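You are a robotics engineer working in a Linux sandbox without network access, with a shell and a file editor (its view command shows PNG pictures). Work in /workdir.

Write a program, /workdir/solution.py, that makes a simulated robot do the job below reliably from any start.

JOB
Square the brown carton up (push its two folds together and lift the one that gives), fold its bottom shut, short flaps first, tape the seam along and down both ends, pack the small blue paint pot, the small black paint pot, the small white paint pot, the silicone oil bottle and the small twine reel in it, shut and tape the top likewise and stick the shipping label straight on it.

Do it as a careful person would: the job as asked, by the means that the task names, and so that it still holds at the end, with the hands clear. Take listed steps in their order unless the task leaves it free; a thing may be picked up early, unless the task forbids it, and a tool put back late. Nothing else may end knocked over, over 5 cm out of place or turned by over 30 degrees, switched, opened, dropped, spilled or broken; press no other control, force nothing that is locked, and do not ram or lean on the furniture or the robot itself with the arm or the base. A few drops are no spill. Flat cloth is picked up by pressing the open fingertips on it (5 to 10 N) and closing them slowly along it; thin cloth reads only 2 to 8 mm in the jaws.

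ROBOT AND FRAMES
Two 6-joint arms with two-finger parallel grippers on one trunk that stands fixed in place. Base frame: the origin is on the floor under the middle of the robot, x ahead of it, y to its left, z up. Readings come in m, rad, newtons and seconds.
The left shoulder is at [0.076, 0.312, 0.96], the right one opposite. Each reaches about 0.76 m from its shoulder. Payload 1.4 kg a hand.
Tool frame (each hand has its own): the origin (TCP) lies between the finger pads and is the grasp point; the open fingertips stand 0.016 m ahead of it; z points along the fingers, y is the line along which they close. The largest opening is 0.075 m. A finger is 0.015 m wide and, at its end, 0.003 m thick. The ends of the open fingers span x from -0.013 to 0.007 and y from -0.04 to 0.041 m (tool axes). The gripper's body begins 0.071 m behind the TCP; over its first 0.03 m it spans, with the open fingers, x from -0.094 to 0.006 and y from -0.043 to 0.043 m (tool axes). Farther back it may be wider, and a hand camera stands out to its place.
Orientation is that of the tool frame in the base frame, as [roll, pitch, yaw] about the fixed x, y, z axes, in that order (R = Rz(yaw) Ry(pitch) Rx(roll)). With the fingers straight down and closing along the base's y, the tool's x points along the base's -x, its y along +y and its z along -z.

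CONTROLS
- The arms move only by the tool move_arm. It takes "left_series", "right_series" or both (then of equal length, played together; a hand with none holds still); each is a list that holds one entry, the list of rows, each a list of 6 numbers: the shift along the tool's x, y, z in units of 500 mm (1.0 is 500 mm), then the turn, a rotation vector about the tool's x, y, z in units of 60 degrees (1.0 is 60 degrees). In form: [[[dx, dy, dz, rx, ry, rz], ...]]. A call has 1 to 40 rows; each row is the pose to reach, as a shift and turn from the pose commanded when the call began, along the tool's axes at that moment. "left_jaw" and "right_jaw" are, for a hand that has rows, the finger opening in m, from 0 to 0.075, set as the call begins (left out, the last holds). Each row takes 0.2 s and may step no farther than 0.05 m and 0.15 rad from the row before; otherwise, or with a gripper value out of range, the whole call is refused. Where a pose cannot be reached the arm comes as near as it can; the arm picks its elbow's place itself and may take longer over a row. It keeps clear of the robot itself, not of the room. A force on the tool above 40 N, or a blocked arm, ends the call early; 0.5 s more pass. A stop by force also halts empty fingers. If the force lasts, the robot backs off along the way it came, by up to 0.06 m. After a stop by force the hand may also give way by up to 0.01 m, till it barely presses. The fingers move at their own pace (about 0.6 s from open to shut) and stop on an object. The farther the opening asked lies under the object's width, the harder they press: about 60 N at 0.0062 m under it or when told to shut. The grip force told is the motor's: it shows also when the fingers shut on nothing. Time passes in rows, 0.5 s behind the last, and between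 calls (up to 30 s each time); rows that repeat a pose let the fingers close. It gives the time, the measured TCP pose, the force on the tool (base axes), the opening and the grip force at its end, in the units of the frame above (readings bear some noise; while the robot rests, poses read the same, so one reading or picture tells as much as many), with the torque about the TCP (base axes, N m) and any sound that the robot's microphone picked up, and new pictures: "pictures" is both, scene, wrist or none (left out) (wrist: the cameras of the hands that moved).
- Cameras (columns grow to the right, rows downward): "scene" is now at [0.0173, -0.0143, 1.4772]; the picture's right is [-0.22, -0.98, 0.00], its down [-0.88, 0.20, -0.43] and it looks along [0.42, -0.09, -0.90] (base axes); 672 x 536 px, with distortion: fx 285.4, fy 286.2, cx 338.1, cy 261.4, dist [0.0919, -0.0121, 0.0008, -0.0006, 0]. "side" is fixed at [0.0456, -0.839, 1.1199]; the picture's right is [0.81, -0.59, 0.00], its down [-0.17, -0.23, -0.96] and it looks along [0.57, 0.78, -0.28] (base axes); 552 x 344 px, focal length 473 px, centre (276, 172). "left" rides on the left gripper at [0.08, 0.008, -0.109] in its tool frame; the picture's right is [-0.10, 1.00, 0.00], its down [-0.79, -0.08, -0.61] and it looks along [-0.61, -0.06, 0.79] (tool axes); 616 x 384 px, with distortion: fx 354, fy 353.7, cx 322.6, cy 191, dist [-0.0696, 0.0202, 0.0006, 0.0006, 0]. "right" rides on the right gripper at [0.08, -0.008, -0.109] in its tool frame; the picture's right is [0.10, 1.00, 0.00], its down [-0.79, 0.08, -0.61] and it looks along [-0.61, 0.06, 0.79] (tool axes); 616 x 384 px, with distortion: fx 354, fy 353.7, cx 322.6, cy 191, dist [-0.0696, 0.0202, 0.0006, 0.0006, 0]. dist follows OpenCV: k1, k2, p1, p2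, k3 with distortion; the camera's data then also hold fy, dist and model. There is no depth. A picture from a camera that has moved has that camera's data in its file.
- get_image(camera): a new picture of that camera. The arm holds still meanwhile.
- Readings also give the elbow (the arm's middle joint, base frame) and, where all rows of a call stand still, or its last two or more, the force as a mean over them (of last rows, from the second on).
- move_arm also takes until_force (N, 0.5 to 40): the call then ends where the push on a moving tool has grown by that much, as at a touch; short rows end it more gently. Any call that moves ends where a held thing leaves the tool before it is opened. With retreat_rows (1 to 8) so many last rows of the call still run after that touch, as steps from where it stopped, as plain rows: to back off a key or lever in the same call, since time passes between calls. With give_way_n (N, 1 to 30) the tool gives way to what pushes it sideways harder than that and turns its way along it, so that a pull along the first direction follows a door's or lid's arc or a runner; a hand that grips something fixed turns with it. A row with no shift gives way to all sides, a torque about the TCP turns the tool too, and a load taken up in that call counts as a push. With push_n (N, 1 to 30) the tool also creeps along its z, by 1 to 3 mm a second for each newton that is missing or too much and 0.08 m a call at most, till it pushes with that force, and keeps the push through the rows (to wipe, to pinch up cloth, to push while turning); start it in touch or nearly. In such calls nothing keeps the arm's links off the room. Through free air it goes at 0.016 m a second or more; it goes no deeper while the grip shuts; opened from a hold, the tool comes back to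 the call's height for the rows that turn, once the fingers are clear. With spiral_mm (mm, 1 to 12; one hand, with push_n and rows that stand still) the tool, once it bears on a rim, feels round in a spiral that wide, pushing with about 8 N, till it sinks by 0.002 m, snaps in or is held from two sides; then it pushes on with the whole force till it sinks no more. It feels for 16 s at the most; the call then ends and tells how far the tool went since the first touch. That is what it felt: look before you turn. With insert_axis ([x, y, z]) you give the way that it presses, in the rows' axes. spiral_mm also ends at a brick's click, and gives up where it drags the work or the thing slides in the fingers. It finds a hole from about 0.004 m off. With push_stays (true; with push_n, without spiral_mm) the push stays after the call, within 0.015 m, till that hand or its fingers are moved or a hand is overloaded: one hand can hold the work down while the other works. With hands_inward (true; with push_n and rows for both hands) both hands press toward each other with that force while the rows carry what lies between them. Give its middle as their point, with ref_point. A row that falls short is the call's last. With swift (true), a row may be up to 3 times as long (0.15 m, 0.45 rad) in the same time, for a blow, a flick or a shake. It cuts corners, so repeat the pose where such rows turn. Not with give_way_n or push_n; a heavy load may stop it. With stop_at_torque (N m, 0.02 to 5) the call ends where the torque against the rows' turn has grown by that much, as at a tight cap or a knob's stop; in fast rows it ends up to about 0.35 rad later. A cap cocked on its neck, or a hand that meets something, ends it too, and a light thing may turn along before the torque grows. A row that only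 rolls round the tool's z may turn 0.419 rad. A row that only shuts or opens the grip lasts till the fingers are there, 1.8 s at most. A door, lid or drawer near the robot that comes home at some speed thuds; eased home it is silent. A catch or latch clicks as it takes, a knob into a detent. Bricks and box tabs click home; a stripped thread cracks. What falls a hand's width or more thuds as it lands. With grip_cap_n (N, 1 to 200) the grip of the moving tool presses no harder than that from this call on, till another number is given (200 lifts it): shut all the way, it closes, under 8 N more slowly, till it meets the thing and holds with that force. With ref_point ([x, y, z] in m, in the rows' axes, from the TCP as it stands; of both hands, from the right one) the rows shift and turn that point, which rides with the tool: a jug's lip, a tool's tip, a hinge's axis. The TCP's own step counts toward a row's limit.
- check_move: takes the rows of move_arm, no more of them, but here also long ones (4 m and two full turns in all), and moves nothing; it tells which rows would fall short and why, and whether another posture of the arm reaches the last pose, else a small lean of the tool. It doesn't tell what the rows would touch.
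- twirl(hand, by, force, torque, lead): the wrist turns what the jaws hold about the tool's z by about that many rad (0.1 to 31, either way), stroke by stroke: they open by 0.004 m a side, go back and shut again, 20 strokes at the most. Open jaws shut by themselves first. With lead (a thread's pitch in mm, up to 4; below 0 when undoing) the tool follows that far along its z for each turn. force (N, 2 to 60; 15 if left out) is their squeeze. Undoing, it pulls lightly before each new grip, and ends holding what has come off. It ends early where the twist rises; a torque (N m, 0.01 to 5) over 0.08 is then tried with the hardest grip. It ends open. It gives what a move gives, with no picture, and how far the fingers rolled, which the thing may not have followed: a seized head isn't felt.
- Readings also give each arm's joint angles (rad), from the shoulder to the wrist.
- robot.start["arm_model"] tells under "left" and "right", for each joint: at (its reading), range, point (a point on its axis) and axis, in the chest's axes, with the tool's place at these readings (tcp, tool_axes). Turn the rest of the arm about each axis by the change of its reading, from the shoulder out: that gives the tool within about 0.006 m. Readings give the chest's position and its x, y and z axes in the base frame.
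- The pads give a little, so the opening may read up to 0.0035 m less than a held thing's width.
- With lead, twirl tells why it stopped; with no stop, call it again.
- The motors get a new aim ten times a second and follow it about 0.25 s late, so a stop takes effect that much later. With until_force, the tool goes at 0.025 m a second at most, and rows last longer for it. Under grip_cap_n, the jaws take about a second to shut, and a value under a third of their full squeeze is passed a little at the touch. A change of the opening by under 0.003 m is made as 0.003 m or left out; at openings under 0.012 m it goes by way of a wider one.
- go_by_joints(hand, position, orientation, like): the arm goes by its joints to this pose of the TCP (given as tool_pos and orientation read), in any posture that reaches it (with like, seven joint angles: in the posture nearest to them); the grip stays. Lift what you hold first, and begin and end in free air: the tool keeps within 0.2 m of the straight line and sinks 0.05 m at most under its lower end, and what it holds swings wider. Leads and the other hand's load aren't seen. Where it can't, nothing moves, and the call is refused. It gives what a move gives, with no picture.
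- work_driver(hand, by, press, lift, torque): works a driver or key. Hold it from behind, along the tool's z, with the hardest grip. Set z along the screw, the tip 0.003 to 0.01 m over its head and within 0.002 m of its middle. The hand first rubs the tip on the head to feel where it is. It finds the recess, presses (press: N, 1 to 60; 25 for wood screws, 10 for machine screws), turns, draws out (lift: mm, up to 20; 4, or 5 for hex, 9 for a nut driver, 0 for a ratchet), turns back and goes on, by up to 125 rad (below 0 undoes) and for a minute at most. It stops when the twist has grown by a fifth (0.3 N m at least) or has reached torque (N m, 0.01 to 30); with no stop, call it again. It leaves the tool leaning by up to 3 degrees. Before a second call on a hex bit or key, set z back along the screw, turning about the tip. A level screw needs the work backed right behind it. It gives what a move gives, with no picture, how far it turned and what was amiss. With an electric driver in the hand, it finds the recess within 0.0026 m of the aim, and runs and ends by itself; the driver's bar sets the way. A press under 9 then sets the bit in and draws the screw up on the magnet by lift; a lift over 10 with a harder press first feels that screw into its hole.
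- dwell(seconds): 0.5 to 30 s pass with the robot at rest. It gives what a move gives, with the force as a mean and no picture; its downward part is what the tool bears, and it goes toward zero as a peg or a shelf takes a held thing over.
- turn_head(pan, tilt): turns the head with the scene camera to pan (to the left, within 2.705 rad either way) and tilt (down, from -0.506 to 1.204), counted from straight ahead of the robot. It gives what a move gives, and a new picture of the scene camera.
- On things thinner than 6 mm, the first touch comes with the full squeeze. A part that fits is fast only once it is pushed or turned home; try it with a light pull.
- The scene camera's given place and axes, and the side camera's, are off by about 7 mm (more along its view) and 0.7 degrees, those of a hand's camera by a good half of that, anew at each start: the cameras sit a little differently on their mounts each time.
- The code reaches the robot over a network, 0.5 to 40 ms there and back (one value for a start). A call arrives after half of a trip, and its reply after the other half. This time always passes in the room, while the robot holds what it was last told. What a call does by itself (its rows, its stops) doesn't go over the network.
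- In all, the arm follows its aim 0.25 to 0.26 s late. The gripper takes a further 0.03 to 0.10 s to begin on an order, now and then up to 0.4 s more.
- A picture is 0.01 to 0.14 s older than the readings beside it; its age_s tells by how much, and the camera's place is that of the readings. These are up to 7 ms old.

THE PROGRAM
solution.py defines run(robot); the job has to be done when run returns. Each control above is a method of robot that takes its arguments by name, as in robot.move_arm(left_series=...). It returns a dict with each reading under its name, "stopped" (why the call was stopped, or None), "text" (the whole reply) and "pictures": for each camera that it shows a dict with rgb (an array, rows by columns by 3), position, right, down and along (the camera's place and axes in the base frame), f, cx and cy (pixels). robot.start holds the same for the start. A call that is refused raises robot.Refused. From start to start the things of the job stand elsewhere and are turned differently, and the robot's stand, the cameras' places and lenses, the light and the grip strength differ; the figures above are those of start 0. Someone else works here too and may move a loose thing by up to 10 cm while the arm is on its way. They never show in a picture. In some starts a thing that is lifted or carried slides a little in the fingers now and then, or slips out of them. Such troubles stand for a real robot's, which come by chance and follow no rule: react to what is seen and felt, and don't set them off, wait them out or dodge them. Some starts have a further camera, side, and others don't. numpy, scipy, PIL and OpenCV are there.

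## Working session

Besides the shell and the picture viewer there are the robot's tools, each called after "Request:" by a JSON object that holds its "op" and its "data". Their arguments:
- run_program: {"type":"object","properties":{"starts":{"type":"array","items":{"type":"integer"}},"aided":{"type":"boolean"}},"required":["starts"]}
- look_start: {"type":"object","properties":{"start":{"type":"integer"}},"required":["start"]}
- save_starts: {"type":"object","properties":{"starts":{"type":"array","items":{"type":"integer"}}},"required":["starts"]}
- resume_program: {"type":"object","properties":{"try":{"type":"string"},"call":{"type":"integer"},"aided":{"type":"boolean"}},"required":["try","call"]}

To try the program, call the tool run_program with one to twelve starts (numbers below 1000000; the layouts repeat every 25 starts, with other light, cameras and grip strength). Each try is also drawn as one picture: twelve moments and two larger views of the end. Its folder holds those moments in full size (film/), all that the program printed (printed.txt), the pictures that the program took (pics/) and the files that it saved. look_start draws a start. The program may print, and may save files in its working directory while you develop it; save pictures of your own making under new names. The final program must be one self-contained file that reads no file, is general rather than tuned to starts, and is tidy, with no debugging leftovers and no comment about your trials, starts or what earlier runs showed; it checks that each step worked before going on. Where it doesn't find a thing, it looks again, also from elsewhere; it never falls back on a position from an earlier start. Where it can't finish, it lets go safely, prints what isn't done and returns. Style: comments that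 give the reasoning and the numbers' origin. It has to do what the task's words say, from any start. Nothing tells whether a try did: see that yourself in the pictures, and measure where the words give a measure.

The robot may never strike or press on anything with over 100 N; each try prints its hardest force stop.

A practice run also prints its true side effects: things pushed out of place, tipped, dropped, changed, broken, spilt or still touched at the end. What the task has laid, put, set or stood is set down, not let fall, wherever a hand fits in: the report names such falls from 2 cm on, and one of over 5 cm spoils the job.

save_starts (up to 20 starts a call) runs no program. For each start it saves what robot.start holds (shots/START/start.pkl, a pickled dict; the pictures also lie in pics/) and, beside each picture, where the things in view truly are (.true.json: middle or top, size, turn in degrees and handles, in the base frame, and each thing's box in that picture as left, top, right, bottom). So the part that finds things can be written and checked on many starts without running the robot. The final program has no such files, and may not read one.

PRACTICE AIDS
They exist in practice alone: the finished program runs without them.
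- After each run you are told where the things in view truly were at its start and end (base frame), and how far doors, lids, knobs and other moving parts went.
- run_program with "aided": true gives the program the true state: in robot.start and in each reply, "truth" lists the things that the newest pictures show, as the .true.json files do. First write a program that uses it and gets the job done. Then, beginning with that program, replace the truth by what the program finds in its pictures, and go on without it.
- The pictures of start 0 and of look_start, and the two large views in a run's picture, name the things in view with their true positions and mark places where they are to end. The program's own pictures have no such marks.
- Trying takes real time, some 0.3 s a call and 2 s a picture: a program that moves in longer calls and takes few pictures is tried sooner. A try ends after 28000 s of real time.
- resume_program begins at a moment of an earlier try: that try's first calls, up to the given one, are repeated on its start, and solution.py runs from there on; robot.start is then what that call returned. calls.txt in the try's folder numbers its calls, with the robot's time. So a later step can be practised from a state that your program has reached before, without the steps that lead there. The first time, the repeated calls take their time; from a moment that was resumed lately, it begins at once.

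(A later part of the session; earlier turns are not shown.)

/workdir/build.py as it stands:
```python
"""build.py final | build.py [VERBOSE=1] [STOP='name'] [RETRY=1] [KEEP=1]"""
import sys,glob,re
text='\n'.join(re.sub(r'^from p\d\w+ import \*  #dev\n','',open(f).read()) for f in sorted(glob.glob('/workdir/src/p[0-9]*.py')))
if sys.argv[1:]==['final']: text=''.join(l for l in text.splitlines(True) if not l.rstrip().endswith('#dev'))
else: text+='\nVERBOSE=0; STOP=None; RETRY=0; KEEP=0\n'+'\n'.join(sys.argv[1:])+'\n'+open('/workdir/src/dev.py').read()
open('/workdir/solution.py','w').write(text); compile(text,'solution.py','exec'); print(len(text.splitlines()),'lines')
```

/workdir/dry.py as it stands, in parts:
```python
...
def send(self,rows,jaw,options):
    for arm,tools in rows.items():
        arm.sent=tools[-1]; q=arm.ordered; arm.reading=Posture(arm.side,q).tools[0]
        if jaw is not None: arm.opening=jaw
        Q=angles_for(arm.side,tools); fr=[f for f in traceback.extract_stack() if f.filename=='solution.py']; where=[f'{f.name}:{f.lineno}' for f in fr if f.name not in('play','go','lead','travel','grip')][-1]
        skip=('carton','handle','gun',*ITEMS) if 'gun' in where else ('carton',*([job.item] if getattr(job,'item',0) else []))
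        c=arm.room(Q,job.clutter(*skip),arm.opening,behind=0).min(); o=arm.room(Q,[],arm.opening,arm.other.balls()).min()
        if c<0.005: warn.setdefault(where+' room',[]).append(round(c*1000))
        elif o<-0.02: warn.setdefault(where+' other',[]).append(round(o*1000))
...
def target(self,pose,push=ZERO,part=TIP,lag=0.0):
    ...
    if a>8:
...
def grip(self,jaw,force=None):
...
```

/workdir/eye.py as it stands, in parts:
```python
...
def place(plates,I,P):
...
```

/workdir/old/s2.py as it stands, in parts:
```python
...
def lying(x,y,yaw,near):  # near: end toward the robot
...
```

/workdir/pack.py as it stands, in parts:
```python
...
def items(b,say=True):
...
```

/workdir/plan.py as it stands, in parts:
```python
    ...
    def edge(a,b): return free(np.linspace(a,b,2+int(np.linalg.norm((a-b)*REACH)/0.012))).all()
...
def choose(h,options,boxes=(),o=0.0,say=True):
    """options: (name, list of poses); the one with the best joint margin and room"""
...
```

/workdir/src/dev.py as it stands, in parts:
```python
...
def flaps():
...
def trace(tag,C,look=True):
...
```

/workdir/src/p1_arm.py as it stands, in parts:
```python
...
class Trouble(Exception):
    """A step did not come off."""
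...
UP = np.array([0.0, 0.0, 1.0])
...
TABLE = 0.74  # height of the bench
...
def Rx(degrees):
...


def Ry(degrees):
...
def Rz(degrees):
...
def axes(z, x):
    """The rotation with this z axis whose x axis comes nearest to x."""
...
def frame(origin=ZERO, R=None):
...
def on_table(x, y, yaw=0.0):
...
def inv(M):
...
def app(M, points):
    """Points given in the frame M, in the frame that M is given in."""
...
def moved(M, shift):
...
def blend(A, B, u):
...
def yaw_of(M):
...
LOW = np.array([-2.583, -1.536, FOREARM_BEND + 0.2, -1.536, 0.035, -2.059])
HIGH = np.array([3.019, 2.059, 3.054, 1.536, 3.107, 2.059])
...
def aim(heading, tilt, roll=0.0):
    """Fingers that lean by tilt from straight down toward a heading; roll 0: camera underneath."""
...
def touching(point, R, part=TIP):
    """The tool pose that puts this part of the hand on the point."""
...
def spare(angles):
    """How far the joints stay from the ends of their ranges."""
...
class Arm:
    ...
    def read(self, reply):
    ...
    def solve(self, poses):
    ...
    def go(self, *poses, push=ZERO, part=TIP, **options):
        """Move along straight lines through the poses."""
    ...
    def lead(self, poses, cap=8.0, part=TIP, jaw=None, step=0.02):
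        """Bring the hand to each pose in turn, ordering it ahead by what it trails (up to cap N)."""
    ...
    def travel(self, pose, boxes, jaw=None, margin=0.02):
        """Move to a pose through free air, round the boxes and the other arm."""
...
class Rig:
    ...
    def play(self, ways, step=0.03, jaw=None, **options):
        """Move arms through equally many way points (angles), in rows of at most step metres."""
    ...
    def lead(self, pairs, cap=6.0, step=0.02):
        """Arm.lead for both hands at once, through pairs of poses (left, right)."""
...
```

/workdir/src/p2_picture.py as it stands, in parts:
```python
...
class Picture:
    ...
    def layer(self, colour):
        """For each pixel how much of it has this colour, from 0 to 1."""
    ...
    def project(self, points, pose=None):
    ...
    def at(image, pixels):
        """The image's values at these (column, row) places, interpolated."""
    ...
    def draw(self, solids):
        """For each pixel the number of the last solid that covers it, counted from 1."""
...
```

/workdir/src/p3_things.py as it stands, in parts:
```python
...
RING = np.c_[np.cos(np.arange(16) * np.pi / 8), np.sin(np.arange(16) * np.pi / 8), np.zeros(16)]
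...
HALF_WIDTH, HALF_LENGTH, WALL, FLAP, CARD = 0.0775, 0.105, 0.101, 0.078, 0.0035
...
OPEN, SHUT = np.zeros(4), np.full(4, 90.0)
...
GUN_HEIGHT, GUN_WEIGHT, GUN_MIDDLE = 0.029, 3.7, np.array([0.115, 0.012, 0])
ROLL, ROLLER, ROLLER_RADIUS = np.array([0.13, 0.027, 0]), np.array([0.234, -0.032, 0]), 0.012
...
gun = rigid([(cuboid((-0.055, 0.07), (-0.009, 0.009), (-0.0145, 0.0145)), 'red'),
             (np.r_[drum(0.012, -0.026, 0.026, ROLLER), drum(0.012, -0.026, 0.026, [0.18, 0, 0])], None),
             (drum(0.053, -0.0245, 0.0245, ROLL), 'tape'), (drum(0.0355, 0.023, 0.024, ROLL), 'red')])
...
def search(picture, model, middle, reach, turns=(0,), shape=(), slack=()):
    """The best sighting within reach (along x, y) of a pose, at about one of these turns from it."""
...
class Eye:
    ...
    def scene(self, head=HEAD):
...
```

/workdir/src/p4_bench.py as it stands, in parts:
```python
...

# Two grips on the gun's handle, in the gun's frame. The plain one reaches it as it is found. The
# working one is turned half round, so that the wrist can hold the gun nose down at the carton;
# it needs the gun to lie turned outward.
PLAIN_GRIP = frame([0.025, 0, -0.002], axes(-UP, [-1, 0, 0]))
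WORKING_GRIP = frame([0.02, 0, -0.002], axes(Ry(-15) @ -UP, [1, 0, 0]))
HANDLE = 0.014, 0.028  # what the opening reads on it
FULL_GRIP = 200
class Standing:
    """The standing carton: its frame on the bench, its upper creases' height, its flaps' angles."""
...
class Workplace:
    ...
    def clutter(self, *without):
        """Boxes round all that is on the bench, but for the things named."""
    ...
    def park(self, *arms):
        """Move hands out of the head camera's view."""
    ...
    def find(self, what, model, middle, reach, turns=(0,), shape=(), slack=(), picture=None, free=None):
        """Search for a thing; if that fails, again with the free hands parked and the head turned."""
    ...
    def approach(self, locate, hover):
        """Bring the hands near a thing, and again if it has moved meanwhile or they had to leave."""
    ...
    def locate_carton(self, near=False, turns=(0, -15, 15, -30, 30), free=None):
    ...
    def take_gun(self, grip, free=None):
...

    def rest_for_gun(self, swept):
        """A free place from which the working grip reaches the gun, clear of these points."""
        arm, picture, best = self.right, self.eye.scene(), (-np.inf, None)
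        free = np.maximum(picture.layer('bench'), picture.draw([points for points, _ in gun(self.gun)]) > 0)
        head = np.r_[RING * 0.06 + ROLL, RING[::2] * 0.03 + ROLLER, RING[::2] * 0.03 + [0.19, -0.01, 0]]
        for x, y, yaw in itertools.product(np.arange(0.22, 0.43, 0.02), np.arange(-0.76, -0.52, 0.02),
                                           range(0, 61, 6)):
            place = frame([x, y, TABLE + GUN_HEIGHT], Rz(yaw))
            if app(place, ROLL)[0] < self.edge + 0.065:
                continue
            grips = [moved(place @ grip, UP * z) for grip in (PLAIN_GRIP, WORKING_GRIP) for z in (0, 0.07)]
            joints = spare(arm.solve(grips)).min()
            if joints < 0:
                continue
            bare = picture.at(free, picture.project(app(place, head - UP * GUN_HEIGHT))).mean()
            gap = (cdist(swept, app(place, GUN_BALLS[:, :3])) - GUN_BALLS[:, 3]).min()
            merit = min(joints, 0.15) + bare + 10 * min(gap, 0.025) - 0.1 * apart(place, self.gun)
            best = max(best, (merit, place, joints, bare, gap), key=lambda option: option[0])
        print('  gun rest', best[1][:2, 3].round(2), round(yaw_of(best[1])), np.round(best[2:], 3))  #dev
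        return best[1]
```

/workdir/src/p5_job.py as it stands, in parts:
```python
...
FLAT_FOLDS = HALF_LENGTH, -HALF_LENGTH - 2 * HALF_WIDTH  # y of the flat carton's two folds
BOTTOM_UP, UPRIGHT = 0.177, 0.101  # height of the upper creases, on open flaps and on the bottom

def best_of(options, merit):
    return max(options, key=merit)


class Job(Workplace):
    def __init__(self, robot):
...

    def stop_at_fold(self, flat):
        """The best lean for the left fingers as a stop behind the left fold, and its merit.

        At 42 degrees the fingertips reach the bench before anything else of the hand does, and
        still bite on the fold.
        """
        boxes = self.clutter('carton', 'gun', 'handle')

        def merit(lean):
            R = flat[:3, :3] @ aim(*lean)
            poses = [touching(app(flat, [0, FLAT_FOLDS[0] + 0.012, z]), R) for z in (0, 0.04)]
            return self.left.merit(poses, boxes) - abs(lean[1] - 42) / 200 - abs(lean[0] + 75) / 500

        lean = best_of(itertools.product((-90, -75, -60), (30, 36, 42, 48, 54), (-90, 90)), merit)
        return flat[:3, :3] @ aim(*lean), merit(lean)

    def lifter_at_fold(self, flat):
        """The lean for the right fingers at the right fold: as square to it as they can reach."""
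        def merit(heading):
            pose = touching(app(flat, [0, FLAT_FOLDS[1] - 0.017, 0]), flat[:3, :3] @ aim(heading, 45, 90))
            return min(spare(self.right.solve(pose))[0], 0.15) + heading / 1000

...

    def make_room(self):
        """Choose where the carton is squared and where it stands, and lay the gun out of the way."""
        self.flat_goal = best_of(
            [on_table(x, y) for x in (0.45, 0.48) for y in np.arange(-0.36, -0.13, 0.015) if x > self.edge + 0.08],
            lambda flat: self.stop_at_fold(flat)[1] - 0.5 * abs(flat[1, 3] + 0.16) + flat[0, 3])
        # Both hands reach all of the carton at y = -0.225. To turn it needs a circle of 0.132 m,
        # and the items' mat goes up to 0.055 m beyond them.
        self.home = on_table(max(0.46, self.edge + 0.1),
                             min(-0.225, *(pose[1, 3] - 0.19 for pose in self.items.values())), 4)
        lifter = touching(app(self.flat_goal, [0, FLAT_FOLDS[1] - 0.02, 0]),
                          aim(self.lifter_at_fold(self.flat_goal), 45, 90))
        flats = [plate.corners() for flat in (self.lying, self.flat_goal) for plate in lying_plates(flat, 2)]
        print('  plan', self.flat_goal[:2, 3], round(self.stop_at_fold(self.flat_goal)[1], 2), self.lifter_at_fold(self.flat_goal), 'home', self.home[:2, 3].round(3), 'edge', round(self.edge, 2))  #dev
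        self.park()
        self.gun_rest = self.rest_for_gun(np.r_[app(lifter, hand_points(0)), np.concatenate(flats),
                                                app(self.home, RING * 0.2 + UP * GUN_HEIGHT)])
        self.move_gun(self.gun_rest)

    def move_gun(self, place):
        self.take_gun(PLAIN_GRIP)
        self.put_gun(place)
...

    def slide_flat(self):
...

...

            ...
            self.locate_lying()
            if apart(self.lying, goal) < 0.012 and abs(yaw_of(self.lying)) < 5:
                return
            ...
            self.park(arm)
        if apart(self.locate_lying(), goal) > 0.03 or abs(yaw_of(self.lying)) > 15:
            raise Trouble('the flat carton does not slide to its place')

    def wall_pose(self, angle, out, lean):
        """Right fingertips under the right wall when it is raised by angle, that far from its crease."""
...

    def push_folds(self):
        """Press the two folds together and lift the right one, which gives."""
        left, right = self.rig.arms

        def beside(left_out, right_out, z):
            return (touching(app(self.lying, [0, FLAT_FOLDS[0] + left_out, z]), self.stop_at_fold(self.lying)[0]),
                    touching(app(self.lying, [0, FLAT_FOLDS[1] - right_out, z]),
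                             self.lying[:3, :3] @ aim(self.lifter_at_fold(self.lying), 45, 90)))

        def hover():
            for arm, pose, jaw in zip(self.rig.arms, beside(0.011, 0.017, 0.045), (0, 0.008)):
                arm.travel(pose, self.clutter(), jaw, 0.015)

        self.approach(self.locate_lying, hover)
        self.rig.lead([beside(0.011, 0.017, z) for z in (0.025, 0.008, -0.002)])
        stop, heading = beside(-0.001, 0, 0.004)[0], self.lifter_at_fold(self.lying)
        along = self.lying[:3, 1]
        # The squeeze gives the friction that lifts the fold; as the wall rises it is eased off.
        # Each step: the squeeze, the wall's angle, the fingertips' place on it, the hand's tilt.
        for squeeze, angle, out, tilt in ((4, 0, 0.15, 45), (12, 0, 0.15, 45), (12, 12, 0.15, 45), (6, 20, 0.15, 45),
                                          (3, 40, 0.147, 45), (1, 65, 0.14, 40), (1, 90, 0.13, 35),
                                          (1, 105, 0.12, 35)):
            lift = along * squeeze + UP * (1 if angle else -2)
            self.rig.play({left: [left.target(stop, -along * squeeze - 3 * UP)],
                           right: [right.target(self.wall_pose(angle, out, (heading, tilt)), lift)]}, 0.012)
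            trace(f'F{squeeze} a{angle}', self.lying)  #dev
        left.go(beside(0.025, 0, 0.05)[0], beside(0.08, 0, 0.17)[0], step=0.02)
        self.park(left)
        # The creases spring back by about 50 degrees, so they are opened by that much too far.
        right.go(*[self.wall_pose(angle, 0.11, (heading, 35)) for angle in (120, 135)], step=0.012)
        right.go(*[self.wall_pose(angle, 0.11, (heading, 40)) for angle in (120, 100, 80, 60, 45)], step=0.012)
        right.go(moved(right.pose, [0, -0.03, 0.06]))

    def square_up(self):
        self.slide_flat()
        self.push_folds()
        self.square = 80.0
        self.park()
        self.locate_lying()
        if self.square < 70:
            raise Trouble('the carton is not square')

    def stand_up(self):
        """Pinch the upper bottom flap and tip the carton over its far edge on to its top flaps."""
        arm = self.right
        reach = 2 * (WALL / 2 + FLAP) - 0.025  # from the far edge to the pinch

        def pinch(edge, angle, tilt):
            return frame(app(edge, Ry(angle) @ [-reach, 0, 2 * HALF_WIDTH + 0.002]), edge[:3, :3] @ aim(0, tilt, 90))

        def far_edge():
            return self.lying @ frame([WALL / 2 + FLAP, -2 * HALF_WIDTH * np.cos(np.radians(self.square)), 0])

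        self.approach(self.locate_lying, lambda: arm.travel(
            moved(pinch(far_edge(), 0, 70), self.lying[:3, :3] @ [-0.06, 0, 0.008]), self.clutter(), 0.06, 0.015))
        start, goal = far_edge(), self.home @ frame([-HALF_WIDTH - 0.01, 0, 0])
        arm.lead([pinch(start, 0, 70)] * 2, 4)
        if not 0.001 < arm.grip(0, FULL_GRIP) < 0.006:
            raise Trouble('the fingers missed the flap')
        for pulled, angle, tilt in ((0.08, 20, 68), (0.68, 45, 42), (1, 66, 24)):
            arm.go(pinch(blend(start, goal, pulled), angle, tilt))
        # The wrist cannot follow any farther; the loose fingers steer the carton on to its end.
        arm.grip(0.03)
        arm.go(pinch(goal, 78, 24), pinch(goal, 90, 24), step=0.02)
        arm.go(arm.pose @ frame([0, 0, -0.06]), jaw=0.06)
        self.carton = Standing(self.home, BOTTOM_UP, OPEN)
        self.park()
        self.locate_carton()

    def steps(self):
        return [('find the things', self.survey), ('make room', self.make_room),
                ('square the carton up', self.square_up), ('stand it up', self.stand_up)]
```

```bash
cd /workdir; cat > edit.py <<'EOF'
"""helpers for editing the sources"""
import re,glob
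def files(): return sorted(glob.glob('/workdir/src/*.py'))
def sub(old,new,count=1):
    hits=[f for f in files() if old in open(f).read()]
    assert len(hits)==1,(len(hits),old[:70])
    s=open(hits[0]).read(); assert count==0 or s.count(old)==count,(s.count(old),old[:70]); open(hits[0],'w').write(s.replace(old,new))
def put(name,text,cls=None,after=None):
    """replace def name (or insert after def `after`); empty text deletes"""
    hits=[]
    for f in files():
        if f.endswith('dev.py'): continue
        s=open(f).read(); a=s.find(f'class {cls}') if cls else 0
        if a<0: continue
        ind='    ' if (text.startswith(' ') or cls or not text) else ''
        m=re.compile(rf'^(?:{ind}@\w+\n)?{ind}def {after or name}\(',re.M).search(s,a)
        if m:
            e=re.compile(rf'\n\n+(?= {{0,{len(ind)}}}[^ \n])|\n*\Z').search(s,m.end()); hits.append((f,s,m.start(),e))
    assert len(hits)==1,(name,len(hits))
    f,s,a,e=hits[0]; text=text.strip('\n'); gap='\n\n' if text.startswith(' ') else '\n\n\n'
    if after: s=s[:e.start()]+gap+text+s[e.start():]
    elif text: s=s[:a]+text+s[e.start():]
    else: s=s[:a]+s[e.end():]
    open(f,'w').write(s)
EOF
python - <<'EOF'
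from edit import *
put('merit','''    def choose(self, options, poses_of, boxes=(), opening=0.0, behind=0.02, cost=lambda option: 0.0):
        """The option whose poses the arm takes best, and its merit less the option's cost.

        The merit is 0 with 0.12 rad to spare in the joints and 15 mm of room, and falls below that.
        """
        options = list(options)
        q = self.solve([poses_of(option) for option in options])
        joints = spare(q).reshape(len(options), -1).min(1)
        room = self.room(q.clip(LOW, HIGH), boxes, opening, behind=behind).reshape(len(options), -1).min(1)
        merits = 1.5 * (joints - 0.12).clip(None, 0) + 12 * (room - 0.015).clip(None, 0)
        merits -= [cost(option) for option in options]
        self.chosen = joints[merits.argmax()], room[merits.argmax()]  #dev
        return options[merits.argmax()], merits.max()
''')
sub('''PLAIN_GRIP = frame([0.025, 0, -0.002], axes(-UP, [-1, 0, 0]))
''','''PLAIN_GRIPS = [frame([0.025, 0, -0.002], axes(Ry(-tilt) @ -UP, [-1, 0, 0])) for tilt in (0, 12, 24, 36)]
''')
sub("The plain one reaches it as it is found. The\n# working one","The plain one reaches it as it is found, with\n# more tilt the farther off that is. The working one")
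put('rest_for_gun','''    def plain_grip(self, *places):
        return self.right.choose(PLAIN_GRIPS, lambda grip: [moved(place @ grip, UP * z) for place in places
                                                            for z in (0, 0.07)])[0]

    def rest_for_gun(self):
        """A bare place, as far to the right as can be, at which both grips reach the gun."""
        picture, grips = self.eye.scene(), (self.plain_grip(self.gun), WORKING_GRIP)
        bare = np.maximum(picture.layer('bench'), picture.draw([points for points, _ in gun(self.gun)]) > 0)
        head = np.r_[RING * 0.06 + ROLL, RING[::2] * 0.03 + ROLLER, RING[::2] * 0.03 + [0.19, -0.01, 0]]
        places = [frame([x, y, TABLE + GUN_HEIGHT], Rz(yaw)) for x, y, yaw
                  in itertools.product(np.arange(0.22, 0.43, 0.02), np.arange(-0.77, -0.52, 0.02), range(0, 46, 5))]

        def cost(place):
            taken = 1 - picture.at(bare, picture.project(app(place, head - UP * GUN_HEIGHT))).mean()
            return 2 * taken + 0.7 * app(place, ROLL)[1]

        # The gun rests on its roll, which has to be well on the bench.
        return self.right.choose([place for place in places if app(place, ROLL)[0] > self.edge + 0.065],
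                                 lambda place: [moved(place @ grip, UP * z) for grip in grips for z in (0, 0.07)],
                                 cost=cost)[0]
''')
sub('''def best_of(options, merit):
    return max(options, key=merit)


''','')
put('stop_at_fold','''    def lean_at_fold(self, arm, flat):
        """How a hand best leans (heading, tilt, roll) with its fingertips at its fold, and the merit.

        The hands lean outward by about 45 degrees, so that the walls can rise between them, and
        they should face the folds as squarely as their reach allows.
        """
        if arm is self.left:
            y, best = FLAT_FOLDS[0] + 0.011, (-75, 42)
            leans = itertools.product((-90, -75, -60, -45), (30, 36, 42, 48, 54), (-90, 90))
        else:
            y, best = FLAT_FOLDS[1] - 0.017, (62, 45)
            leans = itertools.product((35, 44, 53, 62, 75), (38, 45), (90, -90))
        return arm.choose(leans, lambda lean: [touching(app(flat, [0, y, z]), flat[:3, :3] @ aim(*lean))
                                               for z in (0, 0.04)], self.clutter('carton'),
                          cost=lambda lean: abs(lean[0] - best[0]) / 600 + abs(lean[1] - best[1]) / 300)
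''')
put('lifter_at_fold','')
put('make_room','''    def make_room(self):
        """Lay the gun out of the way, and choose where the carton is squared and where it stands."""
        self.park()
        self.gun_rest = self.rest_for_gun()
        self.move_gun(self.gun_rest)

        def merit(flat):
            # Standing the carton up is easiest from x = 0.49, y = -0.18.
            return (sum(self.lean_at_fold(arm, flat)[1] for arm in self.rig.arms)
                    - 0.2 * abs(flat[1, 3] + 0.18) - 0.8 * abs(flat[0, 3] - 0.49) - abs(yaw_of(flat)) / 600)

        self.flat_goal = max((on_table(x, y, yaw) for x in (0.43, 0.46, 0.49) if x > self.edge + 0.08
                              for y in np.arange(-0.36, -0.17, 0.015) for yaw in (-20, -10, 0, 10)), key=merit)
        # Both hands reach all of the carton at y = -0.225. To turn it needs a circle of 0.132 m,
        # and the items' mat goes up to 0.055 m beyond them.
        self.home = on_table(max(0.46, self.edge + 0.1),
                             min(-0.225, *(pose[1, 3] - 0.19 for pose in self.items.values())), 4)
        print('  rest', self.gun_rest[:2, 3].round(2), round(yaw_of(self.gun_rest)), 'flat', self.flat_goal[:2, 3], round(yaw_of(self.flat_goal)), *[(self.lean_at_fold(a, self.flat_goal)[0], np.round(a.chosen, 3)) for a in self.rig.arms], 'home', self.home[:2, 3].round(3))  #dev
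''')
sub("self.take_gun(PLAIN_GRIP)","self.take_gun(self.plain_grip(self.gun, place))")
sub("< 0.012 and abs(yaw_of(self.lying)) < 5:","< 0.01 and abs(yaw_of(inv(goal) @ self.lying)) < 5:")
sub("> 0.03 or abs(yaw_of(self.lying)) > 15:","> 0.03 or abs(yaw_of(inv(goal) @ self.lying)) > 15:")
put('wall_pose','')
put('push_folds','''    def push_folds(self):
        """Press the two folds together and lift the right one, which gives."""
        left, right = self.rig.arms
        stop, (heading, tilt, roll) = (self.lean_at_fold(arm, self.lying)[0] for arm in self.rig.arms)

        def at_left(out, z):
            return touching(app(self.lying, [0, FLAT_FOLDS[0] + out, z]), self.lying[:3, :3] @ aim(*stop))

        def at_right(out, z, tilt=tilt):
            return touching(app(self.lying, [0, FLAT_FOLDS[1] - out, z]),
                            self.lying[:3, :3] @ aim(heading, tilt, roll))

        def under_wall(angle, along, tilt):
            """The right fingertips that far along the right wall when it has risen by angle."""
            _, y, z = Rx(-angle) @ [0, -along, 0]
            return at_right(-2 * HALF_WIDTH - y, z + 0.004, tilt)

        def hover():
            left.travel(at_left(0.011, 0.045), self.clutter(), 0, 0.015)
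            # The gap between the right fingertips takes the fold's edge.
            right.travel(at_right(0.017, 0.045), self.clutter(), 0.008, 0.015)

        self.approach(self.locate_lying, hover)
        self.rig.lead([(at_left(0.011, z), at_right(0.017, z)) for z in (0.025, 0.008, -0.002)])
        inward = self.lying[:3, 1]
        # The squeeze gives the friction that lifts the fold; as the wall rises it is eased off.
        for squeeze, *place in ((4, 0, 0.15, tilt), (12, 0, 0.15, tilt), (12, 12, 0.15, tilt), (6, 20, 0.15, tilt),
                                (3, 40, 0.147, tilt), (1, 65, 0.14, 40), (1, 90, 0.13, 35), (1, 105, 0.12, 35)):
            lift = inward * squeeze + UP * (1 if place[0] else -2)
            self.rig.play({left: [left.target(at_left(-0.001, 0.004), -inward * squeeze - 3 * UP)],
                           right: [right.target(under_wall(*place), lift)]}, 0.012)
            trace(f'F{squeeze} a{place[0]}', self.lying)  #dev
        left.go(at_left(0.02, 0.05), at_left(0.06, 0.17), step=0.02)
        self.park(left)
        # The creases spring back by about 50 degrees, so they are opened by that much too far.
        right.go(*[under_wall(angle, 0.11, 35) for angle in (120, 135)], step=0.012)
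        trace('over', self.lying)  #dev
        right.go(*[under_wall(angle, 0.11, 40) for angle in (120, 100, 80, 60, 45)], step=0.012)
        right.go(moved(right.pose, [0, -0.03, 0.06]))
''')
put('stand_up','''    def stand_up(self):
        """Pinch the upper bottom flap and tip the carton over its far edge on to its top flaps."""
        arm, hold = self.right, FLAP - 0.022  # from the flap's crease to the pinch

        def pinch(edge, angle, tilt, raised=0.0):
            """For the carton tipped by angle, with the flap raised about its crease."""
            crease = edge @ frame(R=Ry(angle)) @ frame([-WALL - FLAP, 0, 2 * HALF_WIDTH + 0.002], Ry(raised))
            return frame(app(crease, [-hold, 0, 0]), edge[:3, :3] @ aim(0, tilt, 90))

        def far_edge():
            return self.lying @ frame([WALL / 2 + FLAP, -2 * HALF_WIDTH * np.cos(np.radians(self.square)), 0])

        def way_in(tilt):
            # The lower finger comes down behind the flap's edge and then slips under it.
            pose, back = pinch(far_edge(), 0, tilt), self.lying[:3, :3] @ [-0.04, 0, 0]
            return [moved(pose, back + UP * 0.05), moved(pose, back), pose]

        tilt = arm.choose((70, 62, 54, 46), way_in, opening=0.06, cost=lambda tilt: -tilt / 400)[0]
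        print('   tilt', tilt, np.round(arm.chosen, 3))  #dev
        self.approach(self.locate_lying, lambda: arm.travel(way_in(tilt)[0], self.clutter(), 0.06, 0.015))
        start, goal = far_edge(), self.home @ frame([-HALF_WIDTH - 0.01, 0, 0])
        arm.lead(way_in(tilt), 4)
        # The flap has to line up with the fingers as they shut, or they press the carton flat.
        arm.go(pinch(start, 0, tilt, 78 - tilt), jaw=0.02, step=0.01)
        if not 0.001 < arm.grip(0, FULL_GRIP) < 0.006:
            raise Trouble('the fingers missed the flap')
        for pulled, angle, tilt in ((0.08, 20, min(tilt + 4, 68)), (0.68, 45, 42), (1, 66, 24)):
            arm.go(pinch(blend(start, goal, pulled), angle, tilt, max(0, 88 - angle - tilt)))
            trace(f'tip {angle}', goal)  #dev
        # The wrist cannot follow any farther; the loose fingers steer the carton on to its end.
        arm.grip(0.03)
        arm.go(pinch(goal, 78, 24), pinch(goal, 90, 24), step=0.02)
        arm.go(arm.pose @ frame([0, 0, -0.06]), jaw=0.06)
        self.carton = Standing(self.home, BOTTOM_UP, OPEN)
        self.park()
        self.locate_carton()
''')
EOF
sed -i 's/Q=angles_for(arm.side,tools);/Q=angles_for(arm.side,tools); Q=Q-arm.__dict__.get("ahead",0);/; s/^    if a>8:/    self.ahead=self.give(self.solve(pose)[0].clip(LOW,HIGH),push,part)\n    if a>8:/' dry.py
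cat > d2.sh <<'EOF'
#!/bin/bash
# dry runs split over two processes
A=(); B=(); i=0; for s in "$@"; do if (( i++ % 2 )); then B+=($s); else A+=($s); fi; done
cd /workdir; export OMP_NUM_THREADS=1; python dry.py ${A[@]} > /tmp/a.txt 2>&1 & python dry.py ${B[@]} > /tmp/b.txt 2>&1; wait; cat /tmp/a.txt /tmp/b.txt | sed "s/np.float64//g; s/array//g; s/'//g"
EOF
chmod +x d2.sh; python build.py; ./d2.sh 0 2 3 9 15 17 19 20
```

```text
1481 lines
# 0   rest [ 0.28 -0.75] 0 flat [ 0.46 -0.18] 0 ((-75, 42, -90), ([1.039, 0.023])) ((62, 45, 90), ([0.439, 0.046])) home [ 0.46  -0.225]
   tilt 46 [0.171 0.027]
    {}
# 3   rest [ 0.22 -0.75] 0 flat [ 0.49 -0.24] 0 ((-45, 30, 90), ([0.55 , 0.018])) ((53, 45, 90), ([0.243, 0.036])) home [ 0.46 -0.23]
   tilt 46 [0.215 0.048]
    {push_folds:1338 room: -8}
# 15   rest [ 0.22 -0.75] 0 flat [ 0.49 -0.18] 0 ((-75, 42, -90), ([0.905, 0.023])) ((62, 45, 90), ([0.362, 0.058])) home [ 0.46  -0.225]
   tilt 54 [0.109 0.022]
    {push_folds:1338 room: 3}
# 19   rest [ 0.22 -0.77] 0 flat [ 0.49  -0.285] 0 ((-45, 42, 90), ([0.586, 0.018])) ((44, 38, 90), ([0.153, 0.015])) home [ 0.46  -0.293]
   tilt 54 [0.117 0.023]
    {push_folds:1338 room: 1}
# 2   rest [ 0.3  -0.77] 0 flat [ 0.49 -0.27] 0 ((-45, 42, 90), ([0.573, 0.016])) ((35, 38, 90), ([0.651, 0.016])) home [ 0.46  -0.263]
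   tilt 46 [0.232 0.05 ]
    {push_folds:1338 room: -8}
# 9   rest [ 0.22 -0.77] 0 flat [ 0.49 -0.24] 0 ((-45, 42, 90), ([0.544, 0.019])) ((53, 45, 90), ([0.243, 0.037])) home [ 0.46  -0.228]
   tilt 46 [0.215 0.048]
    {push_folds:1338 room: -10}
# 17   rest [ 0.32 -0.77] 5 flat [ 0.49  -0.255] -10 ((-60, 42, -90), ([0.529, 0.018])) ((62, 45, 90), ([0.398, 0.016])) home [ 0.474 -0.225]
   tilt 46 [0.204 0.042]
    {push_folds:1338 room: 4}
# 20   rest [ 0.22 -0.77] 0 flat [ 0.49 -0.24] 0 ((-45, 30, 90), ([0.55 , 0.016])) ((53, 45, 90), ([0.243, 0.037])) home [ 0.46  -0.225]
   tilt 46 [0.215 0.048]
    {push_folds:1338 room: -4}
```

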